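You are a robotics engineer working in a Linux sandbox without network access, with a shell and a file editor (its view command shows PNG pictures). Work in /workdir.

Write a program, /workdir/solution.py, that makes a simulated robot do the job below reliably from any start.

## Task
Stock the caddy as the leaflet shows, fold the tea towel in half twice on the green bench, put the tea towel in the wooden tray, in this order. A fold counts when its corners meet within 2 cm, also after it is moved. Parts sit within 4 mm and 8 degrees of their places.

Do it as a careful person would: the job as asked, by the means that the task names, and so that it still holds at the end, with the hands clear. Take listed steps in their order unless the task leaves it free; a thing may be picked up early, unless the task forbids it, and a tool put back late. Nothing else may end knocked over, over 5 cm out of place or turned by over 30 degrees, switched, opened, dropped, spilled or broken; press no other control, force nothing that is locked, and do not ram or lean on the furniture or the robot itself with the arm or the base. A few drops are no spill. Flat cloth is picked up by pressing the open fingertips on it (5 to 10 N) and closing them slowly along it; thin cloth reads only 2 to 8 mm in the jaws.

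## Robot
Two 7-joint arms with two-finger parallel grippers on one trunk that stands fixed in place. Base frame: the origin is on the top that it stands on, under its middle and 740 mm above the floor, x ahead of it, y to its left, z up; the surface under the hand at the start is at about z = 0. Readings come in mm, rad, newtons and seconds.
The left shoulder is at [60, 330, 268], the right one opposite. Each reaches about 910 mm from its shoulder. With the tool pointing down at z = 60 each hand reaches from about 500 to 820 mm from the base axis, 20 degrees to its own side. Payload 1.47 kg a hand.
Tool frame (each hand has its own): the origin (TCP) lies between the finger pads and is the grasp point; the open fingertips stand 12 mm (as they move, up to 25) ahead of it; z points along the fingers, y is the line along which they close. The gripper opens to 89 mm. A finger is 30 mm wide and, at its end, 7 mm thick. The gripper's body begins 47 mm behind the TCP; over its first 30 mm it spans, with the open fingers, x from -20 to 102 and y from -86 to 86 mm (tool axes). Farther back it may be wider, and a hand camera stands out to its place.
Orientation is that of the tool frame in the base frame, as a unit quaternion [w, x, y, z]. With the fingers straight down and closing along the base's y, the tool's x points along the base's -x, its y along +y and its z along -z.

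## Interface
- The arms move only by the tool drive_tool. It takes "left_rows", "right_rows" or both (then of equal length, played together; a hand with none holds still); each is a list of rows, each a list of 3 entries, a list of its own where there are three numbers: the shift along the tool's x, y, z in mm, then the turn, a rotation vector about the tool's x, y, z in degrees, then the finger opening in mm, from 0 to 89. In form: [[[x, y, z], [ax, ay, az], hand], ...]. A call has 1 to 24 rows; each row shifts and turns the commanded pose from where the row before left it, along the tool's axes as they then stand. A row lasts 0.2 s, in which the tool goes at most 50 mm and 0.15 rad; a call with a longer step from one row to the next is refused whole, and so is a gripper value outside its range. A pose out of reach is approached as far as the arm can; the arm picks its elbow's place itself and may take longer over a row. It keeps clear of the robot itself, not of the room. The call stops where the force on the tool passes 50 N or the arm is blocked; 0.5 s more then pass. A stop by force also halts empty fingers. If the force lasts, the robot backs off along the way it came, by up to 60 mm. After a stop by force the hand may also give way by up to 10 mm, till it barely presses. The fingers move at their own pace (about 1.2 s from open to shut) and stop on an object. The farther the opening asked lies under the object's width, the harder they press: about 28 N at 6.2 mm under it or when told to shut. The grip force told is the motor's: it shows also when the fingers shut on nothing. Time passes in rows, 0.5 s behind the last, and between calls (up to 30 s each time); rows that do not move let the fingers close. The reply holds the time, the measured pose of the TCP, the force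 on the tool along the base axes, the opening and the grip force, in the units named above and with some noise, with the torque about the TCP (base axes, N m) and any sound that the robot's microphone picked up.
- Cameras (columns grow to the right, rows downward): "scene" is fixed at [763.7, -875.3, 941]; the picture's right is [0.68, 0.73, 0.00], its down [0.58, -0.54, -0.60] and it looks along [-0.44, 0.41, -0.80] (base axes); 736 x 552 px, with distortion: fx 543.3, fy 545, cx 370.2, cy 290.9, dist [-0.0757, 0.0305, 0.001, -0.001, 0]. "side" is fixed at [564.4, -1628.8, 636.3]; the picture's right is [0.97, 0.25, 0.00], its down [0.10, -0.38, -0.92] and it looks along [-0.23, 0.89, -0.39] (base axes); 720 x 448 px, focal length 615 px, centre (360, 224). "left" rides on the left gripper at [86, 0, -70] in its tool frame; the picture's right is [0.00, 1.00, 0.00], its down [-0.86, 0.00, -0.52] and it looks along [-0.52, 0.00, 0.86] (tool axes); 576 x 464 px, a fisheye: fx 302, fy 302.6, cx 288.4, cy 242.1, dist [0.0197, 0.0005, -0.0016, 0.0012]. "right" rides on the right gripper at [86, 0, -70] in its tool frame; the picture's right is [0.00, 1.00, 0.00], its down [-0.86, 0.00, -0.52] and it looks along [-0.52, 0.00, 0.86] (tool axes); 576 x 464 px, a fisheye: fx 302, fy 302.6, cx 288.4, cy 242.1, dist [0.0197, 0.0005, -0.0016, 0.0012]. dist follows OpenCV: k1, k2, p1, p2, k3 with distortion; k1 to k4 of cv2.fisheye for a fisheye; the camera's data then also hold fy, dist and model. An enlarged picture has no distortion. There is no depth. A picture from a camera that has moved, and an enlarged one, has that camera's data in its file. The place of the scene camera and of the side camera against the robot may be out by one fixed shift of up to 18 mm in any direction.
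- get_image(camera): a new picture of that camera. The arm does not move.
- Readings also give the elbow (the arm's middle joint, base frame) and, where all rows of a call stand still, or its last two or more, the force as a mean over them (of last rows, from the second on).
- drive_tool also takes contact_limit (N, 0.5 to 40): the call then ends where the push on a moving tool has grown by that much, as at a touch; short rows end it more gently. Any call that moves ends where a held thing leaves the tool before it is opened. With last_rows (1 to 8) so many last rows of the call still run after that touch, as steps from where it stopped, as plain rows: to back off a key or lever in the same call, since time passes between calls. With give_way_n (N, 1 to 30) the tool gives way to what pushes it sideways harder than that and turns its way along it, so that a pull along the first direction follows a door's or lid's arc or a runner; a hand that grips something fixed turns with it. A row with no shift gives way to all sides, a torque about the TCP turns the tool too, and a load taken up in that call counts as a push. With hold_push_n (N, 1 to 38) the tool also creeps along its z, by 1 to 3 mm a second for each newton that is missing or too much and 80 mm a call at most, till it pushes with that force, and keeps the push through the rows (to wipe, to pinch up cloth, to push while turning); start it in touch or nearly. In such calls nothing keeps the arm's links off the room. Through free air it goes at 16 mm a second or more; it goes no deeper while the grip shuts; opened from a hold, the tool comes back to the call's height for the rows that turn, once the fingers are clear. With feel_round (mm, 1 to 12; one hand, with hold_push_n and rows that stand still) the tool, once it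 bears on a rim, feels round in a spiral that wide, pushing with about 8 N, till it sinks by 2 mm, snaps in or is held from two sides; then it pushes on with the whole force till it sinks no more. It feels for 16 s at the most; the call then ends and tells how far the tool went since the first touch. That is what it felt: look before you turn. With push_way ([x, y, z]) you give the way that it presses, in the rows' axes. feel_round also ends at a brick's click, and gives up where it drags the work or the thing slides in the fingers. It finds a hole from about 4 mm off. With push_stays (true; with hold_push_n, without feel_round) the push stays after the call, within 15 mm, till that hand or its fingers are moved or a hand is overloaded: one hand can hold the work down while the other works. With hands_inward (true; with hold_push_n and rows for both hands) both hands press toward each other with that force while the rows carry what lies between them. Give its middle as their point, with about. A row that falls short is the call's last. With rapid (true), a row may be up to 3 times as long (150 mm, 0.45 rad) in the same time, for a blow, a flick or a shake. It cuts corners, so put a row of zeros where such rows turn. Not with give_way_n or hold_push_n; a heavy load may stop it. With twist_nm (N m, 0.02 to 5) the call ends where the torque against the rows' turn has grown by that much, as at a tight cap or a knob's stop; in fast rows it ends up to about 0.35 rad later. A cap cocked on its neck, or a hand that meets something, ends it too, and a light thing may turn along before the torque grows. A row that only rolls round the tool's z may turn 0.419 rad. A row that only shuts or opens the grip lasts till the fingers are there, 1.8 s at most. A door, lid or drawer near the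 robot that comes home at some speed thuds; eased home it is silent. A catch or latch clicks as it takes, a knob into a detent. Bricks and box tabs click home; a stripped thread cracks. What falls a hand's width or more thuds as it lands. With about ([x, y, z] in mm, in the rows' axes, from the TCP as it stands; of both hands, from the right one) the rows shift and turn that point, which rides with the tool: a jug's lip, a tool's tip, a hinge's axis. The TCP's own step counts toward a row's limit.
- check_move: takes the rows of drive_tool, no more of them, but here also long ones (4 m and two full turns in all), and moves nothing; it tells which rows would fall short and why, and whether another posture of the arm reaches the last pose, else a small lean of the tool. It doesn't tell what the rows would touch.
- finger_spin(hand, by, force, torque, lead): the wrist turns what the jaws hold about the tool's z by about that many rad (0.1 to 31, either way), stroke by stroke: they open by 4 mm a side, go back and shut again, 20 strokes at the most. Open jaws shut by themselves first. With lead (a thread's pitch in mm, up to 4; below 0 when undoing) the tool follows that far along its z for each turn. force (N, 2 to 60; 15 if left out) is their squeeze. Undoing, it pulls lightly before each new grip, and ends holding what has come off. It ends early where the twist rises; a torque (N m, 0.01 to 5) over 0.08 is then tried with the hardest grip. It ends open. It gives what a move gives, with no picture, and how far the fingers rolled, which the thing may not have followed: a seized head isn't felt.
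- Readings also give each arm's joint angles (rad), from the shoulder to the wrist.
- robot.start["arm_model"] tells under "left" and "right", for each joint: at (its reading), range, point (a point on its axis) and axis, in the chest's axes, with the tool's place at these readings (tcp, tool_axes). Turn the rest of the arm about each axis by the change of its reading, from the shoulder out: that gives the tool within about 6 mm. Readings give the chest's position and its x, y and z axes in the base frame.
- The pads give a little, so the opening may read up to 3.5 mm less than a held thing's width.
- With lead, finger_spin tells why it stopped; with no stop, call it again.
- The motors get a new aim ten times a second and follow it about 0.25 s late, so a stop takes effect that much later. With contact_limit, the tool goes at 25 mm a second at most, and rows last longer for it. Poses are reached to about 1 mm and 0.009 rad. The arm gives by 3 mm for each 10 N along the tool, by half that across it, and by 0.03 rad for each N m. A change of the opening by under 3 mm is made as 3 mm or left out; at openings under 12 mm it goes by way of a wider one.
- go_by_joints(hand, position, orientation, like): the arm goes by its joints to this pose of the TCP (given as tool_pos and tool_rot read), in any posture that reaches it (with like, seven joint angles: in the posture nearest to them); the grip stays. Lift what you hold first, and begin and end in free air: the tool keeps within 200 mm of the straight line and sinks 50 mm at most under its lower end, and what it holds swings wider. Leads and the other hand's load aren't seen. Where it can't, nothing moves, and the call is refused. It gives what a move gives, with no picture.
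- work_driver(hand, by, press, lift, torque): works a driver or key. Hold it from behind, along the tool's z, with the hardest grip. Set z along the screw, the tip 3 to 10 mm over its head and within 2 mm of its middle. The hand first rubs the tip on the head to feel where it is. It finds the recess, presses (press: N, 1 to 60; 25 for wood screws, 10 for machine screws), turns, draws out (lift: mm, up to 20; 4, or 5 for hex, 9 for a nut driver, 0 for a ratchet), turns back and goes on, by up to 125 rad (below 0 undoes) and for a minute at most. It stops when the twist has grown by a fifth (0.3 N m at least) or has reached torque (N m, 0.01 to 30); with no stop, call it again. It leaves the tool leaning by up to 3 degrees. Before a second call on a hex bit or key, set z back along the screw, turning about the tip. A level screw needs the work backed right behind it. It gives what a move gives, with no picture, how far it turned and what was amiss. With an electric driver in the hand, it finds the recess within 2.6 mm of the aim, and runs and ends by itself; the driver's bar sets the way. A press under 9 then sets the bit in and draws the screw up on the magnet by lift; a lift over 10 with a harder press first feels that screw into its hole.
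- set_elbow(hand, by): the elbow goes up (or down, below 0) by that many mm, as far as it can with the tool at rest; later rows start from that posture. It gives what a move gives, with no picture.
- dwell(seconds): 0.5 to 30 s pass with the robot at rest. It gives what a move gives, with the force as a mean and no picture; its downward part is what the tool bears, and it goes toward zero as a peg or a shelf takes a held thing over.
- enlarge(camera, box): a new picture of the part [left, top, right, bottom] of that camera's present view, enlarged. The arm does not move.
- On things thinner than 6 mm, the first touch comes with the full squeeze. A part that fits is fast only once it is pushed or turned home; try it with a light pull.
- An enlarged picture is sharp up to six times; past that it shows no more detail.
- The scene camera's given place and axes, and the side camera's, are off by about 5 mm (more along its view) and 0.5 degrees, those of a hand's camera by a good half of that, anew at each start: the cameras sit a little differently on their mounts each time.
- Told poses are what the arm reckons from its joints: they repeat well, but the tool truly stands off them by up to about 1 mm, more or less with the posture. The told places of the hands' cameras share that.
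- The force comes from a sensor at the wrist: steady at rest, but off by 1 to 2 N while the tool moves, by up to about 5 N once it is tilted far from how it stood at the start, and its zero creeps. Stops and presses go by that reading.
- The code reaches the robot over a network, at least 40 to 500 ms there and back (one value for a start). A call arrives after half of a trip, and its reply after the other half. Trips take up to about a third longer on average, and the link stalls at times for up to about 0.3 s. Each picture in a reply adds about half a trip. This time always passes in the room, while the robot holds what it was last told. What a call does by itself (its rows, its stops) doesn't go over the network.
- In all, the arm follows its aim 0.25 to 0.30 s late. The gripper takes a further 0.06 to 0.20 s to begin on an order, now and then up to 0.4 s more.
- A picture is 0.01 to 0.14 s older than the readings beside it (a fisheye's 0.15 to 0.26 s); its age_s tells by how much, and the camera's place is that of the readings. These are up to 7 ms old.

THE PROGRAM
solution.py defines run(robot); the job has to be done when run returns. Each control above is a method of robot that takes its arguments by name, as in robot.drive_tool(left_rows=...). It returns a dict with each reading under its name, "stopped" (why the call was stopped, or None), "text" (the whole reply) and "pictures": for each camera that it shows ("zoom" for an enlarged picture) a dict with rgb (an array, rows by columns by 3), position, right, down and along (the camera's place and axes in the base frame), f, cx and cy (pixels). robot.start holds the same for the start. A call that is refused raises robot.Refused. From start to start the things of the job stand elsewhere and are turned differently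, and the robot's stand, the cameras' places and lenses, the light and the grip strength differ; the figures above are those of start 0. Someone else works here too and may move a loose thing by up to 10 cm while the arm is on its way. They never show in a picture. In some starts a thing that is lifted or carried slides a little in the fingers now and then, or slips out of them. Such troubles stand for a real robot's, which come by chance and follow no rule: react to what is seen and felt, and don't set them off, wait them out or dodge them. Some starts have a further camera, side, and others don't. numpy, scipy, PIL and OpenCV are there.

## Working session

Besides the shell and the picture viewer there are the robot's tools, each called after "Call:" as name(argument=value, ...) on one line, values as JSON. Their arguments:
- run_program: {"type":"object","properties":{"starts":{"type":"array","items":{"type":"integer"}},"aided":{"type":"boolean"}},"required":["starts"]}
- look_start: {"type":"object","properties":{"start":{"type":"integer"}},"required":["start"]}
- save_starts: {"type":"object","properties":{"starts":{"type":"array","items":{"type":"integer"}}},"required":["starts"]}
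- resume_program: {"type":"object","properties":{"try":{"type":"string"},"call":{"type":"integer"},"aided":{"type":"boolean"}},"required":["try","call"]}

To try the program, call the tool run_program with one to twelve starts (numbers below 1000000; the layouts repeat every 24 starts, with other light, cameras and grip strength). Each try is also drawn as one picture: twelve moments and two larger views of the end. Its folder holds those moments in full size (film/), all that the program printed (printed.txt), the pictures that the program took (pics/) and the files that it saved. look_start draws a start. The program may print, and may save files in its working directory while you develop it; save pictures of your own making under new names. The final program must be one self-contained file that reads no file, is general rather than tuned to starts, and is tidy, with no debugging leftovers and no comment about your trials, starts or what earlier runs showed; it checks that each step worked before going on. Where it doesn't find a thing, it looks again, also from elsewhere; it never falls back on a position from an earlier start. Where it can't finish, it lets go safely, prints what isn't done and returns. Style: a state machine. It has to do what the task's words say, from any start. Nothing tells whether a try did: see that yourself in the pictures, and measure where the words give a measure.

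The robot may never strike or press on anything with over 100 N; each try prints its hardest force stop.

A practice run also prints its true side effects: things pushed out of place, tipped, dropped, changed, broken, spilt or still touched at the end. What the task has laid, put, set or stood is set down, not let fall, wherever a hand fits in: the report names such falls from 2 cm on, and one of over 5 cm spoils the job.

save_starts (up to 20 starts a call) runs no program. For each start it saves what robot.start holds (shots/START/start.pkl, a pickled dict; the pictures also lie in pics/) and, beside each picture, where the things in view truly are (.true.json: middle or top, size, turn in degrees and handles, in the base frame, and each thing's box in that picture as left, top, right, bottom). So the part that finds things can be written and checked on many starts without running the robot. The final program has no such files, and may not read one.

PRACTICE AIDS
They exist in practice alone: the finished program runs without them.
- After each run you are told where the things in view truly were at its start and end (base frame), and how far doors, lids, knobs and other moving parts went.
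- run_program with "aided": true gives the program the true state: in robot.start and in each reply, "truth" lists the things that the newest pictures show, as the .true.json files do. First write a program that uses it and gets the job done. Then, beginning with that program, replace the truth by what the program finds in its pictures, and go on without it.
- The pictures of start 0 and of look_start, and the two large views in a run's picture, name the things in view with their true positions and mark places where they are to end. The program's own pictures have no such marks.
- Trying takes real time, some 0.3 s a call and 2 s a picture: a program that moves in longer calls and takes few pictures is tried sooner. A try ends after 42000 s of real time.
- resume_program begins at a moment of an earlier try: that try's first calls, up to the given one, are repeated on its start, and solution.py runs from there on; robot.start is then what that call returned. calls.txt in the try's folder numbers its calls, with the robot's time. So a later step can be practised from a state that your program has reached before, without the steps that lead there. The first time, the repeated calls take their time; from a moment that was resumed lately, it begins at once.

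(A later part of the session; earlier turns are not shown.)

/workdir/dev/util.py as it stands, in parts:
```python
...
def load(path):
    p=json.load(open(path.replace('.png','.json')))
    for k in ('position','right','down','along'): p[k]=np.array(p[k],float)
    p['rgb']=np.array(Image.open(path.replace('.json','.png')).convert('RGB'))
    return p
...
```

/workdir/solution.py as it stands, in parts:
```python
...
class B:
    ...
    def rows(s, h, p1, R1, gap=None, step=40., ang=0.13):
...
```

View /workdir/runs/009_start2/film.png

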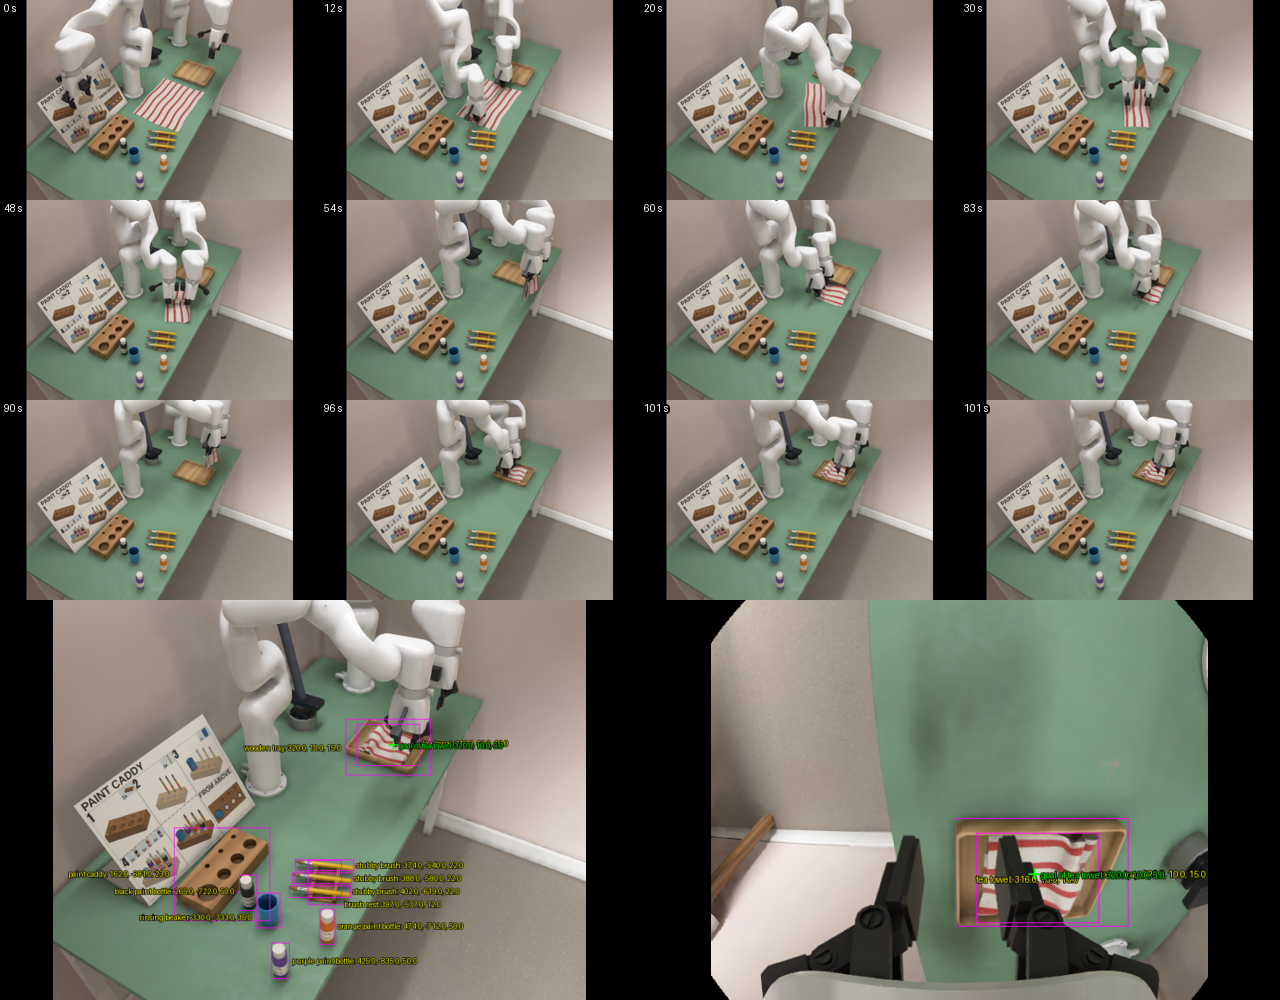

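```bash
cd /workdir && for r in runs/006*; do echo $r; grep -iE 'corner|##|towel' $r/printed.txt | cut -c1-220; done; sed -n '/^def run/,$p' runs/006_start2/solution.py
```

```text
runs/006_start2
## fold1 [[312, -116, 1], [303, -124, 1], [293, -484, 2], [298, -478, 1]] d01 12 d23 8 max 368 [367.0, -307.0, 3.0] 18.0 0.54
## fold2 [[447, -236, 1], [306, -294, 1], [289, -312, 1], [381, -333, 1]] d01 152 d23 94 max 175 [389.0, -369.0, 8.0] 36.0 0.33
## tray [[257, -29, 6], [256, -62, 8], [254, -62, 6], [313, -54, 6]] d01 33 d23 60 max 61 [309.0, 7.0, 22.0] 65.0 0.26
runs/006_start3
## fold1 [[453, -197, 1], [174, -201, 1], [302, -539, 1], [302, -509, 4]] d01 279 d23 30 max 374 [322.0, -351.0, 7.0] 41.0 0.67
## fold2 [[425, -451, 11], [319, -227, 1], [341, -504, 1], [378, -365, 1]] d01 248 d23 144 max 278 [347.0, -401.0, 12.0] 64.0 0.46
## tray [[425, -451, 11], [319, -227, 1], [341, -504, 1], [379, -364, 1]] d01 248 d23 145 max 278 [347.0, -401.0, 12.0] 63.0 0.46
runs/006_start4
## fold1 [[310, -117, 1], [303, -122, 1], [293, -484, 2], [300, -479, 1]] d01 9 d23 9 max 367 [367.0, -307.0, 3.0] 18.0 0.54
## fold2 [[357, -261, 1], [329, -285, 1], [289, -317, 1], [336, -290, 1]] d01 37 d23 54 max 88 [376.0, -382.0, 9.0] 33.0 0.3
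## tray [[237, -24, 9], [268, -43, 8], [265, -60, 6], [246, -22, 7]] d01 36 d23 42 max 46 [339.0, 14.0, 18.0] 52.0 0.22
runs/006_start5
## fold1 [[449, -125, 1], [179, -116, 1], [163, -479, 1], [439, -483, 1]] d01 270 d23 276 max 455 [303.0, -305.0, 1.0] 7.0 1.0
## fold2 [[463, -347, 1], [348, -255, 28], [245, -339, 1], [438, -319, 1]] d01 150 d23 194 max 218 [351.0, -360.0, 18.0] 49.0 0.28
## tray [[280, 89, 8], [186, -85, 33], [318, -130, 32], [288, 48, 7]] d01 199 d23 182 max 224 [302.0, -18.0, 24.0] 61.0 0.27
def run(robot):
    b = B(robot); getpics(robot)
    v = {454.8: 0, 455.0: 1, 462.4: 2, 462.9: 3}[robot.start['left_tool_pos'][0]]
    g1, g2, g3, push = [(40,40,40,7), (30,30,30,7), (40,60,60,10), (30,50,50,5)][v]
    print('variant', v, g1, g2, g3, push)
    L, R = down(90), down(270)
    pl, pr = np.array([307,-143,0.]), np.array([299,-463,0.])
    path(b, {'right': [([300,-650,300], down(0), g1), ([330,-550,200], down(130), g1), (pr+[0,0,120], R, g1), (pr+[0,0,33], R, g1)], 'left': [([420,-100,250], down(0), g1), ([400,-120,200], L, g1), (pl+[0,0,120], L, g1), (pl+[0,0,33], L, g1)]})
    path(b, {'right': [(pr+[0,0,26], R, g1)], 'left': [(pl+[0,0,26], L, g1)]}, step=4)
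    still(b, ['left','right'], [g1]*3+list(np.linspace(g1,0,8))+[0]*2, hold_push_n=push, tag='pinch')
    def both(ws, **kw):
        path(b, {'right': [(pr+[dx,-s,z], lean(0,t)@R, 0) for dx,s,z,t in ws], 'left': [(pl+[dx,s,z], lean(0,t)@L, 0) for dx,s,z,t in ws]}, **kw)
    both([(0,1,60,0),(-15,2,185,0)], step=15)
    zoomq(robot,'side',[300,-380,80],110)
    both([(0,2,150,0),(60,2,95,10),(125,1,34,20)], step=12)
    zoomq(robot,'side',[380,-400,30],110)
    still(b, ['left','right'], [10,20,30,30])
    path(b, {'right': [(pr+[150,0,90], lean(0,20)@R, 30),([430,-400,260], down(180), g2)], 'left': [(pl+[150,0,90], lean(0,20)@L, 30),([500,100,280], down(45), 30)]})
    zoomq(robot,'side',[380,-350,0],110)
    c = corners(robot, 'fold1')
    robot.get_image(camera='right')
    R = down(180)
    p = np.array([c[:,0].mean()+70, c[:,1].mean(), 0])
    pinch(b, 'right', p, R, g2, push, 8)
    zoomq(robot,'side',p+[0,0,20],70)
    path(b, {'right': [(p+[0,0,60], R, 0), (p+[0,15,225], R, 0)]}, step=15)
    zoomq(robot,'side',p+[0,0,100],110)
    path(b, {'right': [(p+[0,0,185], R, 0), (p+[0,-80,110], R, 0), (p+[0,-160,38], lean(-90,20)@R, 0)]}, step=12)
    zoomq(robot,'side',p+[0,-100,20],110)
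    still(b, 'right', [10,20,30,30])
    path(b, {'right': [(p+[0,-185,100], lean(-90,20)@R, 30), ([430,-400,260], down(180), g3)]})
    c = corners(robot, 'fold2')
    robot.get_image(camera='right')
    zoomq(robot,'side',p+[0,-100,20],110)
    p = np.array([p[0], c[:,1].mean()-175+g3/2+14, 0])
    pinch(b, 'right', p, R, g3, push, 8)
    zoomq(robot,'side',p+[0,0,20],70)
    R2 = down(270)
    path(b, {'right': [(p+[0,10,60], R, 0), (p+[0,100,190], R, 0), (p+[0,140,240], R, 0)]}, step=15)
    zoomq(robot,'side',p+[0,140,130],110)
    path(b, {'right': [([300,-100,240], R2, 0), ([245,10,240], R2, 0)]}, step=20)
    path(b, {'right': [([235,10,185], R2, 0), ([255,10,150], R2, 0), ([375,10,45], R2, 0)]}, step=12)
    zoomq(robot,'scene',[320,10,20],70)
    still(b, 'right', [10,20,30,30])
    path(b, {'right': [([385,10,120], R2, 30), ([400,-100,260], down(180), 30)]})
    c = corners(robot, 'tray')
    zoomq(robot,'scene',[320,10,20],70)
```

```bash
cd /workdir && python3 - <<'E'
import pickle,numpy as np
np.set_printoptions(precision=2,suppress=True,linewidth=150)
s=pickle.load(open('shots/0/start.pkl','rb'))
for h in ('left','right'):
    m=s['arm_model'][h]
    print(h); 
    for k in m: print(' ',k,np.array(m[k]).tolist())
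print(s['text'][:1500])
E
cat runs/009_start2/log.txt | grep want | cut -c1-260
```

```text
left
  at [0.84352, 0.13806, 0.05306, 1.53833, -0.0075, 1.46555, -2.24449]
  range [[-3.05433, 3.05433], [-2.02458, 2.05949], [-3.05433, 3.05433], [-0.05236, 3.15905], [-3.05433, 3.05433], [-1.65806, 3.10669], [-3.05433, 3.05433]]
  point [[60.0, 330.0, 0.0], [60.0, 330.0, 0.0], [86.8, 299.9, 290.2], [119.2, 259.2, 283.0], [337.3, -12.9, 324.0], [337.3, -12.9, 324.0], [384.8, -72.3, 227.0]]
  axis [[0.0, 0.0, -1.0], [0.747, 0.6648, 0.0], [-0.0915, 0.1028, -0.9905], [0.7809, 0.6246, -0.0073], [-0.6206, 0.777, 0.1053], [0.7814, 0.624, 0.0001], [0.0, -0.0002, 1.0]]
  slides [False, False, False, False, False, False, False]
  tcp [384.8, -72.3, 77.2]
  tool_axes [[-1.0, -0.0002, 0.0], [-0.0002, 1.0, 0.0002], [0.0, 0.0002, -1.0]]
right
  at [-1.53135, -0.26529, -0.01536, 2.10173, -0.00436, 1.30481, 1.59523]
  range [[-3.05433, 3.05433], [-2.02458, 2.05949], [-3.05433, 3.05433], [-0.05236, 3.15905], [-3.05433, 3.05433], [-1.65806, 3.10669], [-3.05433, 3.05433]]
  point [[60.0, -330.0, 0.0], [60.0, -330.0, 0.0], [57.0, -253.3, 282.8], [58.2, -303.9, 296.5], [66.9, -654.6, 281.4], [66.9, -654.6, 281.4], [68.8, -730.6, 184.4]]
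  axis [[0.0, 0.0, 1.0], [0.9992, 0.0394, 0.0], [-0.0103, 0.2619, 0.965], [0.9997, 0.0247, 0.004], [0.0249, -0.9646, -0.2627], [0.9997, 0.0259, -0.0003], [-0.0003, -0.0002, -1.0]]
  slides [False, False, False, False, False, False, False]
  tcp [68.8, -730.7, 34.6]
  tool_axes [[-1.0, -0.0014, 0.0003], [-0.0014, 1.0, -0.0002], [-0.0003, -0.0002, -1.0]]
clock: 0.0
left_tool_pos: [384.7, -72.2, 345.2]
left_tool_rot: [0.0, 0.0, 1.0, 0.0]
left_wrist_force: [0.0, 0.0, 0.0]
left_ft_torque: [0.0, 0.0, 0.0]
left_finger_gap: 88.9
left_finger_force: 0.1
left_joint angles: [0.843, 0.138, 0.052, 1.538, -0.007, 1.466, -2.244]
left_elbow: [118.9, 258.8, 550.9]
right_tool_pos: [68.8, -730.8, 302.2]
right_tool_rot: [0.0, -0.001, 1.0, 0.0]
right_wrist_force: [0.0, 0.0, 0.0]
right_ft_torque: [0.0, 0.0, 0.0]
right_finger_gap: 88.9
right_finger_force: 0.0
right_joint angles: [-1.531, -0.265, -0.016, 2.101, -0.005, 1.306, 1.595]
right_elbow: [57.9, -303.9, 564.9]
chest position: [0.0, -0.0, 268.3]
chest axes: [[1.0, 0.0, 0.0], [0.0, 1.0, 0.0], [0.0, 0.0, 1.0]]
    want [ 305. -141.   33.] [ 299. -465.   33.] el [147.0, 169.0, 503.0] [63.8, -310.0, 565.2] [1.068, 0.483, 0.024, 1.998, -0.024, 0.656, -0.485] [-0.794, -0.208, 0.328, 2.939, 0.182, 0.403, 0.951]
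    want [ 305. -141.   25.] [ 299. -465.   25.] el [148.9, 164.9, 499.2] [73.8, -319.0, 565.0] [1.07, 0.503, 0.024, 1.997, -0.024, 0.639, -0.475] [-0.805, -0.162, 0.333, 2.939, 0.162, 0.358, 0.963]
    want [ 208. -170.  180.] [ 346. -468.  180.] el [98.0, 219.0, 542.2] [-4.2, -266.9, 551.9] [1.197, 0.227, 0.094, 1.918, -0.021, 1.002, 0.166] [-0.658, -0.476, 0.204, 2.641, 0.112, 0.976, 0.599]
    want [ 320. -120.   34.] [ 468. -411.   34.] el [179.1, 189.1, 502.0] [205.9, -389.9, 520.0] [0.836, 0.492, 0.106, 1.977, 0.415, 0.775, -0.482] [-0.529, 0.393, 0.429, 2.154, -0.419, 0.974, 1.293]
    want [ 332. -114.  200.] [ 480. -404.  200.] el [119.0, 238.9, 545.2] [81.0, -318.0, 565.0] [0.974, 0.195, 0.049, 1.894, -0.01, 1.058, -0.072] [-0.623, -0.127, 0.435, 2.251, 0.065, 1.002, 0.871]
    want [ 393. -264.   40.] [ 290. -314.   40.] el [189.2, 90.0, 388.1] [-16.9, -260.9, 547.1] [1.103, 0.981, -0.124, 1.11, 0.237, 1.08, 1.368] [-0.41, -0.476, 0.677, 3.06, 0.586, 0.545, 2.389]
    want [ 393. -264.   20.] [ 290. -314.   20.] el [190.0, 87.8, 381.0] [21.0, -274.0, 557.9] [1.1, 1.004, -0.119, 1.121, 0.237, 1.038, 1.354] [-0.442, -0.337, 0.71, 3.06, 0.585, 0.403, 2.381]
    want [ 429. -235.  225.] [ 333. -304.  225.] el [195.1, 119.2, 429.0] [-84.0, -234.1, 509.8] [1.033, 0.826, -0.154, 0.888, 0.225, 1.456, 1.515] [-0.452, -0.775, 0.468, 2.641, 0.333, 1.244, 2.304]
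    want [ 490. -131.  225.] [ 490. -249.  225.] el [169.0, 174.0, 497.2] [81.0, -308.9, 563.9] [1.061, 0.527, -0.367, 1.382, 0.276, 1.199, 2.231] [-0.387, -0.113, 0.553, 2.159, 0.079, 1.084, 1.691]
    want [ 318. -127.   38.] [ 318. -243.   38.] el [89.1, 164.8, 514.0] [12.2, -303.2, 560.9] [1.531, 0.433, -0.438, 2.203, 0.08, 0.363, 2.646] [0.002, -0.314, 0.534, 3.096, 0.384, 0.14, 1.719]
    want [330. -88. 200.] [ 330. -282.  200.] el [92.0, 267.1, 556.9] [-89.0, -296.9, 523.0] [1.466, 0.068, -0.496, 2.075, 0.106, 0.923, 2.477] [-0.127, -0.709, 0.272, 2.707, 0.195, 1.129, 1.571]
    want [ 336. -123.   50.] [ 336. -237.   50.] el [109.0, 165.0, 511.0] [38.1, -302.0, 564.1] [1.403, 0.45, -0.405, 2.065, 0.407, 0.607, 2.29] [-0.122, -0.241, 0.506, 2.875, 0.248, 0.49, 1.717]
    want [ 336. -123.   22.] [ 336. -237.   22.] el [114.0, 152.2, 501.1] [77.9, -305.9, 563.9] [1.377, 0.504, -0.363, 2.072, 0.454, 0.536, 2.246] [-0.175, -0.105, 0.539, 2.882, 0.155, 0.356, 1.789]
    want [ 456. -122.  245.] [ 456. -238.  245.] el [141.9, 183.0, 513.8] [43.0, -304.0, 563.9] [1.208, 0.438, -0.476, 1.51, 0.284, 1.201, 2.243] [-0.223, -0.237, 0.426, 2.238, 0.101, 1.129, 1.723]
    want [412.  68. 245.] [412. -48. 245.] el [84.0, 351.1, 564.0] [75.1, -296.9, 562.9] [1.237, -0.187, -0.6, 2.173, -0.024, 1.065, 2.224] [-0.052, -0.089, 0.71, 2.068, 0.061, 1.147, 2.194]
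    want [283.  67.  44.] [283. -47.  44.] el [87.0, 312.1, 564.1] [88.0, -287.9, 560.8] [1.134, -0.075, -0.319, 2.843, -0.391, 0.185, 2.754] [0.021, -0.014, 0.904, 2.716, -0.384, 0.353, 2.859]
    want [430.  57. 200.] [ 430. -177.  200.] el [97.0, 315.9, 563.1] [47.2, -312.2, 565.0] [1.22, -0.058, -0.611, 2.192, 0.066, 0.934, 2.14] [0.021, -0.208, 0.354, 2.334, 0.089, 1.005, 1.888]
```

```bash
cd /workdir && grep -v '^##  ' runs/009_start2/log.txt | cut -c1-200 | sed -E 's/ el \[.*//' | head -40; cat runs/009_start2/calls.txt | head -20 | cut -c1-150
```

```text
## variant (70, 15, 'on', 70)
 4.2 None l: [400.1, -120.0, 200.0] F[0.4, -0.6, -0.2] gap 50.0 0.0 r: [330.2, -549.7, 199.7] F[0.2, 0.2, -0.3] gap 50.0 0.0
 6.2 None l: [305.0, -140.5, 33.2] F[0.0, -0.2, -0.4] gap 50.0 0.2 r: [299.2, -464.5, 33.6] F[0.4, 0.1, -0.1] gap 50.0 0.1
    want [ 305. -141.   33.] [ 299. -465.   33.]
 7.4 None l: [304.3, -141.5, 25.1] F[-0.1, 0.1, -0.1] gap 50.0 0.1 r: [299.7, -465.2, 25.1] F[0.0, 0.5, 1.0] gap 50.0 0.1
    want [ 305. -141.   25.] [ 299. -465.   25.]
pinch 12.4 None l: [307.1, -143.5, 26.4] F[1.2, 0.3, 7.3] gap 2.5 20.2 r: [301.0, -466.0, 26.2] F[-0.4, 1.6, 8.3] gap 2.5 27.7
 15.8 None l: [205.5, -171.0, 174.2] F[1.9, -3.3, -0.5] gap 2.5 20.8 r: [345.0, -466.3, 175.7] F[-1.1, 3.0, -0.2] gap 2.5 27.8
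    want [ 208. -170.  180.] [ 346. -468.  180.]
 20.1 None l: [321.6, -120.2, 38.8] F[1.6, -2.4, 4.4] gap 2.5 20.5 r: [468.1, -411.6, 34.6] F[-0.8, 2.4, -0.2] gap 2.5 28.4
    want [ 320. -120.   34.] [ 468. -411.   34.]
 22.8 None l: [321.4, -120.5, 39.0] F[0.3, -0.2, -0.4] gap 30.0 0.1 r: [468.0, -412.2, 34.7] F[0.0, 0.3, -0.4] gap 30.0 0.1
 24.6 None l: [332.0, -112.3, 195.5] F[-0.3, -0.3, -0.6] gap 70.0 0.0 r: [479.7, -404.2, 200.4] F[0.4, 0.3, -0.1] gap 70.0 0.1
    want [ 332. -114.  200.] [ 480. -404.  200.]
## fold1 [[207, -147, 1], [200, -163, 1], [360, -486, 2], [361, -475, 1]] d01 17 d23 11 max 372 [343.0, -293.0, 3.0] 18.0 0.54
## C [ 341. -289.] 25.7
 30.0 None l: [391.3, -264.4, 39.2] F[0.1, 0.1, -0.5] gap 70.0 0.0 r: [289.3, -313.5, 40.2] F[0.2, 0.1, 0.1] gap 70.0 0.0
    want [ 393. -264.   40.] [ 290. -314.   40.]
 31.6 None l: [393.1, -264.4, 21.6] F[-0.6, -0.1, 2.5] gap 70.5 0.5 r: [290.9, -313.7, 21.0] F[-0.6, -0.1, 3.1] gap 70.5 0.8
    want [ 393. -264.   20.] [ 290. -314.   20.]
## pinch 48.0 None l: [394.8, -269.2, 27.5] F[0.6, 0.9, 14.8] gap 4.0 22.2 r: [294.1, -313.4, 26.8] F[-2.0, 0.1, 21.1] gap 3.2 23.6
## pinched [[243, -160, 1], [236, -178, 1], [346, -454, 2], [354, -446, 1]] d01 19 d23 11 max 312 [351.0, -290.0, 4.0] 31.0 0.43
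 51.1 None l: [424.8, -235.4, 211.3] F[-4.1, -3.2, -0.3] gap 4.0 21.5 r: [332.8, -302.4, 219.9] F[4.0, 3.0, -1.0] gap 3.2 22.8
    want [ 429. -235.  225.] [ 333. -304.  225.]
## hang 54.2 None l: [491.9, -130.7, 226.4] F[0.2, -4.7, -0.7] gap 3.5 21.7 r: [490.0, -247.1, 223.9] F[0.4, 5.0, 0.3] gap 3.2 22.7
    want [ 490. -131.  225.] [ 490. -249.  225.]
## hang [[477, -230, 33], [472, -259, 55], [498, -247, 49], [491, -230, 48]] d01 37 d23 18 max 37 [489.0, -183.0, 136.0] 229.0 0.07
 60.0 None l: [319.7, -127.1, 39.2] F[0.3, -4.2, 0.0] gap 3.5 21.5 r: [318.9, -243.5, 38.4] F[0.3, 3.3, 0.8] gap 3.2 22.7
    want [ 318. -127.   38.] [ 318. -243.   38.]
 61.8 None l: [318.5, -124.5, 37.4] F[0.0, -0.2, -0.7] gap 36.0 0.0 r: [318.2, -246.0, 37.7] F[0.5, -0.2, 0.1] gap 36.5 0.1
 63.6 None l: [329.4, -88.2, 200.2] F[0.3, -0.5, -0.9] gap 70.0 0.0 r: [329.9, -282.3, 200.0] F[0.3, 0.2, -0.7] gap 70.5 0.0
    want [330. -88. 200.] [ 330. -282.  200.]
## fold2 [[451, -233, 1], [452, -255, 1], [476, -249, 1], [473, -229, 2]] d01 22 d23 20 max 33 [380.0, -180.0, 8.0] 31.0 0.29
 66.1 None l: [336.6, -123.8, 50.0] F[0.0, -0.1, -0.5] gap 70.0 0.1 r: [335.2, -236.5, 49.9] F[0.2, 0.0, -0.1] gap 70.5 0.0
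    want [ 336. -123.   50.] [ 336. -237.   50.]
 67.9 None l: [335.6, -124.6, 23.6] F[-0.5, -0.4, 2.4] gap 70.0 0.9 r: [336.7, -236.9, 22.9] F[0.1, 0.0, 1.8] gap 70.5 0.1
    want [ 336. -123.   22.] [ 336. -237.   22.]
## pinch 83.4 None l: [341.4, -127.7, 29.2] F[3.8, -1.3, 15.4] gap 8.5 27.7 r: [339.7, -235.6, 27.9] F[-0.7, 1.4, 12.9] gap 5.2 19.1
## pinched [[433, -232, 1], [432, -262, 1], [443, -250, 6], [449, -227, 14]] d01 30 d23 25 max 41 [371.0, -181.0, 11.0] 38.0 0.19
 87.1 None l: [453.1, -123.2, 232.6] F[0.2, -1.0, -0.9] gap 5.5 20.6 r: [454.2, -236.8, 238.3] F[0.4, 0.7, -0.4] gap 4.8 18.2
1 4.2 s drive_tool
2 6.2 s drive_tool
3 7.4 s drive_tool
4 12.4 s drive_tool
5 15.8 s drive_tool
6 20.1 s drive_tool
7 22.8 s drive_tool
8 24.6 s drive_tool
9 24.6 s get_image
10 30.0 s drive_tool
11 31.6 s drive_tool
12 48.0 s drive_tool
13 48.0 s enlarge
14 48.1 s get_image
15 51.1 s drive_tool
16 54.2 s drive_tool
17 54.2 s enlarge
18 54.3 s get_image
19 60.0 s drive_tool
20 61.8 s drive_tool
```

```bash
cd /workdir
cat > dev/base2.py <<'E'
import numpy as np, cv2
from scipy.spatial.transform import Rotation as Rot
BOTH = ('left', 'right')
def V(*a): return np.array(a, float)
def quat_to_mat(q): return Rot.from_quat([q[1], q[2], q[3], q[0]]).as_matrix()
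def down(yaw=0.0): return Rot.from_euler('z', yaw, degrees=True).as_matrix() @ np.diag([-1., 1., -1.])
def lean(az, t): return Rot.from_rotvec(np.radians(t)*np.array([-np.sin(np.radians(az)), np.cos(np.radians(az)), 0])).as_matrix()
def dirv(a): return V(np.cos(np.radians(a)), np.sin(np.radians(a)), 0)
def ext(g): return np.sqrt(55**2-(g/2-8.2)**2)-30
def tip(p, R, g): return (V(*p)-R[:, 2]*ext(g), R, g)
def log(*a):
    with open('log.txt', 'a') as f: print(*a, file=f)
def project(pic, P):
    P = np.atleast_2d(np.array(P, float)) - np.array(pic['position'])
    c = P @ np.array([pic['right'], pic['down'], pic['along']]).T
    fy = pic.get('fy', pic['f']); m = pic.get('model')
    if m == 'fisheye':
        r = np.hypot(c[:, 0], c[:, 1]); t = np.arctan2(r, c[:, 2]); k = pic['dist']
        s = t*(1+k[0]*t**2+k[1]*t**4+k[2]*t**6+k[3]*t**8)/np.maximum(r, 1e-9)
        x, y = c[:, 0]*s, c[:, 1]*s
    else:
        x, y = c[:, 0]/c[:, 2], c[:, 1]/c[:, 2]
        if m == 'radial':
            k1, k2, p1, p2, k3 = pic['dist']; r2 = x*x+y*y; g = 1+k1*r2+k2*r2**2+k3*r2**3
            x, y = x*g+2*p1*x*y+p2*(r2+2*x*x), y*g+p1*(r2+2*y*y)+2*p2*x*y
    return np.c_[pic['f']*x+pic['cx'], fy*y+pic['cy']]
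class B:
    def __init__(s, robot):
        s.r = robot; s.last = robot.start
        s.gap = {h: min(89., robot.start[h+'_finger_gap']) for h in BOTH}
        s.pics = {}
    def pose(s, h): return V(*s.last[h+'_tool_pos']), quat_to_mat(s.last[h+'_tool_rot'])
    def go(s, ways, step=40., ang=0.13, gstep=99, tag='', start=None, **kw):
        """ways: list of {hand: (p,R,gap)}"""
        hs = list(ways[0]); cur = {h: start[h] if start else (*s.pose(h), s.gap[h]) for h in hs}; rows = {h: [] for h in hs}
        for w in ways:
            n = int(max([1]+[np.ceil(max(np.linalg.norm(w[h][0]-cur[h][0])/step, Rot.from_matrix(cur[h][1].T@w[h][1]).magnitude()/ang, abs(w[h][2]-cur[h][2])/gstep)) for h in hs]))
            for h in hs:
                p0, R0, g0 = cur[h]; p1, R1, g1 = w[h]; rv = Rot.from_matrix(R0.T@R1).as_rotvec()
                for i in range(n):
                    Ri = R0 @ Rot.from_rotvec(rv*i/n).as_matrix()
                    rows[h].append([(Ri.T@(p1-p0)/n).tolist(), np.degrees(rv/n).tolist(), float(g0+(g1-g0)*(i+1)/n if gstep < 99 else g1)])
                cur[h] = w[h]; s.gap[h] = g1
        N = len(rows[hs[0]]); k = int(np.ceil(N/np.ceil(N/24)))
        for i in range(0, N, k):
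            s.last = s.r.drive_tool(**{h+'_rows': rows[h][i:i+k] for h in hs}, **kw)
            if s.last['stopped']: break
        r = s.last
        log(tag, r['clock'], r['stopped'], *[f"{h[0]}: err {(s.pose(h)[0]-cur[h][0]).round(1).tolist()} {np.degrees(Rot.from_matrix(s.pose(h)[1].T@cur[h][1]).magnitude()):.1f}deg F{r[h+'_wrist_force']} gap {r[h+'_finger_gap']}({r[h+'_finger_force']})" for h in hs])
        log('      ', *[f"{h[0]} {r[h+'_tool_pos']} q{r[h+'_joint angles']}" for h in hs])
        return r
    def shift(s, d, hs=BOTH, gap=None, **kw):
        return s.go([{h: (s.pose(h)[0]+V(*d), s.pose(h)[1], s.gap[h] if gap is None else gap) for h in hs}], **kw)
    def zoom(s, cam, P, half):
        if cam not in s.pics: s.pics[cam] = s.r.start.get('pictures', {}).get(cam) or s.r.get_image(camera=cam)['pictures'][cam]
        pic = s.pics[cam]; u, v = project(pic, P)[0]; h, w = pic['rgb'].shape[:2]; hv = half*h/w
        u = np.clip(u, half, w-half); v = np.clip(v, hv, h-hv)
        return s.r.enlarge(camera=cam, box=[int(u-half), int(v-hv), int(u+half), int(v+hv)])
    def corners(s, tag, r=None):
        r = r or s.r.get_image(camera='scene')
        for t in r['truth']['things'] if isinstance(r['truth'], dict) else r['truth']:
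            if t['name'] == 'tea towel':
                c = np.array(t['own_corners']); d = np.linalg.norm(c[:, None]-c[None], axis=2)
                log('##', tag, c.astype(int).tolist(), 'd01 %.0f d23 %.0f max %.0f' % (d[0, 1], d[2, 3], d.max()), 'top', t['top_z'], 'open', t['lies_open'], 'mid', t['centre'])
                return c
IDS = {(384.7, -72.2, 345.2): 0, (459.4, -56.3, 230.6): 1, (454.8, -86.5, 271.0): 2, (455.0, -85.5, 288.8): 3, (462.4, -22.4, 311.7): 4, (462.9, -5.9, 307.7): 5, (387.0, -60.1, 293.4): 6, (390.0, -34.9, 312.4): 7, (462.8, -18.5, 276.0): 8, (461.7, -29.6, 340.3): 9, (388.5, -48.7, 296.2): 10, (463.3, -8.0, 352.5): 11, (454.8, -85.1, 288.8): 12, (461.8, -26.7, 299.6): 13, (454.3, -89.9, 270.9): 14, (389.9, -36.6, 279.3): 15, (458.0, -69.3, 231.5): 16, (389.5, -41.6, 303.5): 17, (491.8, -80.0, 231.0): 18, (462.8, -6.6, 269.2): 19, (518.0, -4.3, 277.6): 20, (462.8, -7.0, 345.6): 21, (388.4, -52.2, 322.3): 22, (389.7, -41.6, 280.7): 23, (456.2, -79.1, 282.1): 24, (389.3, -44.1, 312.6): 25, (506.5, -12.8, 284.2): 26, (389.1, -43.9, 308.2): 27}
def start_id(robot):
    p = np.array(robot.start["left_tool_pos"])
    return IDS[min(IDS, key=lambda k: np.abs(p-k).sum())]
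E
cat > dev/exp5.py <<'E'
DRY = True
UP = 14 if DRY else 0
def wide(c, a, z, g, t=0, half=162):
    n = dirv(a+90); F = lean(a+180, t); c = V(c[0], c[1], z+UP)
    return {'left': tip(c+half*n, F@down(a+90), g), 'right': tip(c-half*n, F@down(a+270), g)}
def pair(x, y, z, g, t=0, side=(6, 0), sep=111):
    F = lean(0, t)
    return {'left': tip((x, y+sep, z+UP), lean(90, side[0])@F@down(270), g), 'right': tip((x, y, z+UP), lean(90, side[1])@F@down(90), g)}
def push(n): return {} if DRY else dict(hold_push_n=n)
def fold1(b):
    g = 50; C0 = (306.5, -303); a0 = -1.0
    b.go([{'right': (V(300,-650,300), down(60), g), 'left': (V(420,-100,250), down(30), g)}, {'right': (V(330,-550,220), down(180), g), 'left': (V(400,-120,200), down(80), g)}, wide(C0,a0,110,g), wide(C0,a0,10,g)], tag='over')
    b.go([wide(C0,a0,1,g)], step=5, tag='touch')
    b.go([wide(C0,a0,1,g)]*3+[wide(C0,a0,1,q) for q in np.linspace(g,0,9)[1:]]+[wide(C0,a0,1,0)]*2, start=wide(C0,a0,1,g), **push(8), tag='## pinch1')
    b.shift((0,0,14), step=7)
    b.go([wide(C0,a0,60,0), wide((320,-295),-6,170,0), wide((375,-245),-30,180,0,5), wide((385,-225),-60,180,0,15), wide((354,-252),-90,165,0,22)], step=22, ang=.08, tag='hang')
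    y0 = -240; x = 354
    b.go([wide((x,y0),-90,126,0,22), wide((x,y0+62),-90,70,0,22), wide((x,y0+120),-90,12,0,22)], step=12, tag='laid')
    b.go([wide((x,y0+120),-90,12,28,22)], gstep=9)
    b.go([wide((x,y0+140),-90,70,28,22), wide((x+20,y0+130),-90,170,28,10)])
def fold2(b, c, mode, g, rel):
    xe = max(c[2,0], c[3,0]) if mode == 'on' else min(c[2,0], c[3,0]); xf = (c[0,0]+c[1,0])/2
    y = max(c[2,1], c[3,1])+18; yf = (c[0,1]+c[1,1])/2+y-(c[2,1]+c[3,1])/2
    x1 = xe+11 if mode == 'on' else xe-4; x2 = x1+g; t0 = 0 if mode == 'on' else -3
    S = (14, 9)
    b.go([{'left': (V(470,-40,220), down(135), g), 'right': (V(240,-230,220), down(130), g)}, {'left': (V(380,-30,200), down(260), g), 'right': (V(260,-240,200), down(90), g)}, pair(x1+g/2,y,120,g,t0,S), pair(x1+g/2,y,16,g,t0,S)], tag='over2')
    b.go([pair(x1+g/2,y,5,g,t0,S)], step=5)
    b.go([pair(x1+g/2,y,5,g,t0,S)]*3+[pair(x2-q/2,y,5,q,t0,S) for q in np.linspace(g,0,15)[1:]]+[pair(x2,y,5,0,t0,S)]*2, start=pair(x1+g/2,y,5,g,t0,S), **push(8), tag='## pinch2')
    b.corners('pinched', b.zoom('side', (x2,y,15), 45))
    b.shift((3,0,14), step=7)
    held = x2-(c[2,0]+c[3,0])/2; xl = xf-held; D = xl-x2
    def at(f, z, g, t): return pair(x2+f*D, y+(yf-y)*min(f,1), z, g, t, (6,0) if f > .2 else (10,4))
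    b.go([at(.08,48,0,5), at(.28,76,0,12), at(.55,82,0,20)], step=14, tag='## top')
    b.corners('top', b.zoom('side', (x2+.5*D,y,50), 60))
    b.go([at(.83,52,0,28), at(1,18,0,30)], step=12, tag='laid2')
    b.corners('laid2', b.zoom('side', (xl,y,25), 55))
    if rel == 'strip':
        b.go([at(1,18,16,30)], gstep=8); b.go([at(1+60/D,22,16,20), at(1+95/D,60,16,10)], step=8)
    elif rel == 'open':
        b.go([at(1+25/D,18,50,30)], gstep=8); b.go([at(1+60/D,50,50,20), at(1+70/D,100,50,10)], step=10)
    else:
        b.go([at(1,18,30,30)], gstep=8); b.go([at(1+45/D,90,30,25)], step=10)
    b.go([pair(480,yf,170,80,5)])
def edge(y, lo, g, t, zl=0):
    """lo: (x, z) of the outer fingertip"""
    out = {}
    for h, yy, yaw, side in (('left', y+111, 270, 6), ('right', y, 90, 0)):
        T = t[h]; R = lean(90, side)@lean(0, T)@down(yaw); u = V(np.cos(np.radians(T)), 0, -np.sin(np.radians(T))); x, z = lo[h]
        out[h] = tip(V(x, yy, z+2*UP)-u*g[h]/2, R, g[h])
    return out
def transfer(b, c):
    y = c[:,1].max()+17; xf = c[:,0].mean(); T = {'left': 18, 'right': 42}; G = {'left': 86, 'right': 70}; Z = {'left': 0, 'right': 0}
    def P(l, r, g=G): return edge(y, {'left': l, 'right': r}, g, T)
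    xo = c[:,0].max()
    b.go([P((xo+14,60),(xo+14,40)), P((xo+4,-12),(xo+6,-32))], step=25, tag='edge')
    b.go([P((xo-8,-12),(xo-22,-32))], step=6)
    b.corners('under', b.zoom('side', (xo-15,y,5), 40))
    b.go([P((xo-12,4),(xo-20,-10)), P((xo-22,12),(xo-20,6))], step=6)
    b.go([P((xo-22,12),(xo-20,6), {h: G[h]*f for h in BOTH}) for f in np.linspace(1,0,10)[1:]]+[P((xo-22,12),(xo-20,6),Z)]*3, tag='## grip')
    b.corners('gripped', b.zoom('side', (xo-15,y,10), 40))
    b.go([pair(490,y,80,0,10), pair(440,y,160,0), pair(400,y,205,0)], step=18, tag='lifted')
    yt = 10-68+17+(c[:,1].max()-c[:,1].mean())
    b.go([pair(330,yt-50,205,0), pair(240,yt,200,0)], step=20, tag='## hang')
    b.corners('hang')
    b.go([pair(232,yt,165,0), pair(310,yt,95,0,8), pair(383,yt,24,0,18)], step=12, tag='in')
    b.go([pair(388,yt,24,22,18)], gstep=8)
    b.go([pair(408,yt,70,22,18), pair(440,yt,180,22,0)], step=15)
    b.corners('tray', b.zoom('scene', (320,10,20), 60))
def run(robot):
    b = B(robot)
    T = {2: ('on',70,'strip'), 4: ('off',70,'strip'), 5: ('on',70,'open'), 8: ('off',70,'open'), 13: ('on',70,'back'), 14: ('off',55,'back'), 16: ('off',55,'strip'), 19: ('on',55,'open')}
    v = T[start_id(robot)]; log('## variant', v)
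    fold1(b)
    c = b.corners('fold1', b.zoom('side', (354,-180,0), 110))
    if DRY: c = V([535,-240,0],[535,-240,0],[172,-240,0],[172,-240,0])
    fold2(b, c, *v)
    c = b.corners('fold2', b.zoom('side', (460,-200,0), 55))
    if DRY: c = V(*[[535,-240,0]]*4)
    if np.ptp(c[:,:2], axis=0).max() < 45: transfer(b, c)
E
cat dev/base2.py dev/exp5.py > solution.py; python3 - <<'E'
import json,glob
for k in range(28):
    s=json.load(open(f'/workdir/shots/{k}/pics/000_side.json')); c=json.load(open(f'/workdir/shots/{k}/pics/000_scene.json'))
    print(k,[round(x) for x in s['position']],[round(x) for x in c['position']])
E
```

```text
0 [564, -1629, 636] [764, -875, 941]
1 [893, -1438, 660] [715, -798, 935]
2 [872, -1117, 406] [743, -1269, 1031]
3 [941, -1784, 823] [517, -1026, 803]
4 [916, 315, 447] [642, -1022, 833]
5 [1002, -1041, 343] [645, -948, 894]
6 [1008, 260, 426] [610, -1163, 708]
7 [980, -1065, 363] [731, -1063, 1228]
8 [883, -1046, 563] [520, -1371, 1015]
9 [762, -1532, 604] [759, 218, 776]
10 [1012, 223, 505] [401, -1140, 755]
11 [932, -1567, 480] [421, -1154, 833]
12 [880, -1138, 358] [749, -1235, 1082]
13 [530, -1612, 407] [706, -826, 904]
14 [1184, -1758, 711] [841, -1036, 652]
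15 [897, -1512, 579] [721, 330, 687]
16 [1019, 290, 358] [459, -1164, 786]
17 [847, -1486, 548] [751, 244, 746]
18 [377, -1221, 536] [952, -1480, 1268]
19 [1011, 186, 494] [428, -1164, 653]
20 [1075, -1441, 390] [544, -1154, 730]
21 [1285, -1587, 834] [560, -1092, 723]
22 [1220, -1300, 690] [639, -986, 926]
23 [559, -1622, 728] [523, -1020, 962]
24 [975, 352, 432] [747, -1078, 770]
25 [1146, -1244, 676] [518, -1190, 632]
26 [536, -1588, 606] [645, -973, 850]
27 [1274, -1652, 690] [735, -1000, 722]
```

Call:
run_program(starts=[2], aided=true)

```text
start 2: the program ran to its end; ended at 63 s after 40 calls; force stops 0; side effects: none; picture: runs/010_start2/film.png
truly, at the start (base frame, mm): paint caddy middle [162.0, -681.0, 23.0], turned 90.0 degrees; rinsing beaker middle [330.0, -733.0, 35.0], turned 93.0 degrees; purple paint bottle middle [425.0, -835.0, 50.0], turned 171.0 degrees; orange paint bottle middle [474.0, -712.0, 50.0], turned -174.0 degrees; black paint bottle middle [265.0, -722.0, 50.0], turned -157.0 degrees; stubby brush middle [402.0, -619.0, 22.0], turned 110.0 degrees; stubby brush middle [388.0, -580.0, 22.0], turned 110.0 degrees; stubby brush middle [374.0, -540.0, 22.0], turned 110.0 degrees; tea towel middle [300.0, -306.0, 1.0], its own corners [[449.0, -121.0, 1.0], [166.0, -119.0, 1.0], [157.0, -482.0, 1.0], [440.0, -485.0, 1.0]], 100% lying open; green bench top [170.0, -280.0, 0.0], turned 90.0 degrees; towel tray top [320.0, 10.0, 5.0], turned 90.0 degrees; leaflet middle [-25.0, -631.0, 133.0], turned 86.0 degrees; wooden tray middle [320.0, 10.0, 15.0], turned 90.0 degrees; brush rest middle [397.0, -577.0, 12.0], turned 110.0 degrees
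truly, at the end (base frame, mm): paint caddy middle [162.0, -681.0, 23.0], turned 90.0 degrees; rinsing beaker middle [330.0, -733.0, 35.0], turned 93.0 degrees; purple paint bottle middle [425.0, -835.0, 50.0], turned 171.0 degrees; orange paint bottle middle [474.0, -712.0, 50.0], turned -174.0 degrees; black paint bottle middle [265.0, -722.0, 50.0], turned -157.0 degrees; stubby brush middle [402.0, -619.0, 22.0], turned 110.0 degrees; stubby brush middle [388.0, -580.0, 22.0], turned 110.0 degrees; stubby brush middle [374.0, -540.0, 22.0], turned 110.0 degrees; tea towel middle [300.0, -306.0, 1.0], its own corners [[449.0, -121.0, 1.0], [166.0, -119.0, 1.0], [157.0, -482.0, 1.0], [440.0, -485.0, 1.0]], 100% lying open; green bench top [170.0, -280.0, 0.0], turned 90.0 degrees; towel tray top [320.0, 10.0, 5.0], turned 90.0 degrees; wooden tray middle [320.0, 10.0, 15.0], turned 90.0 degrees
```

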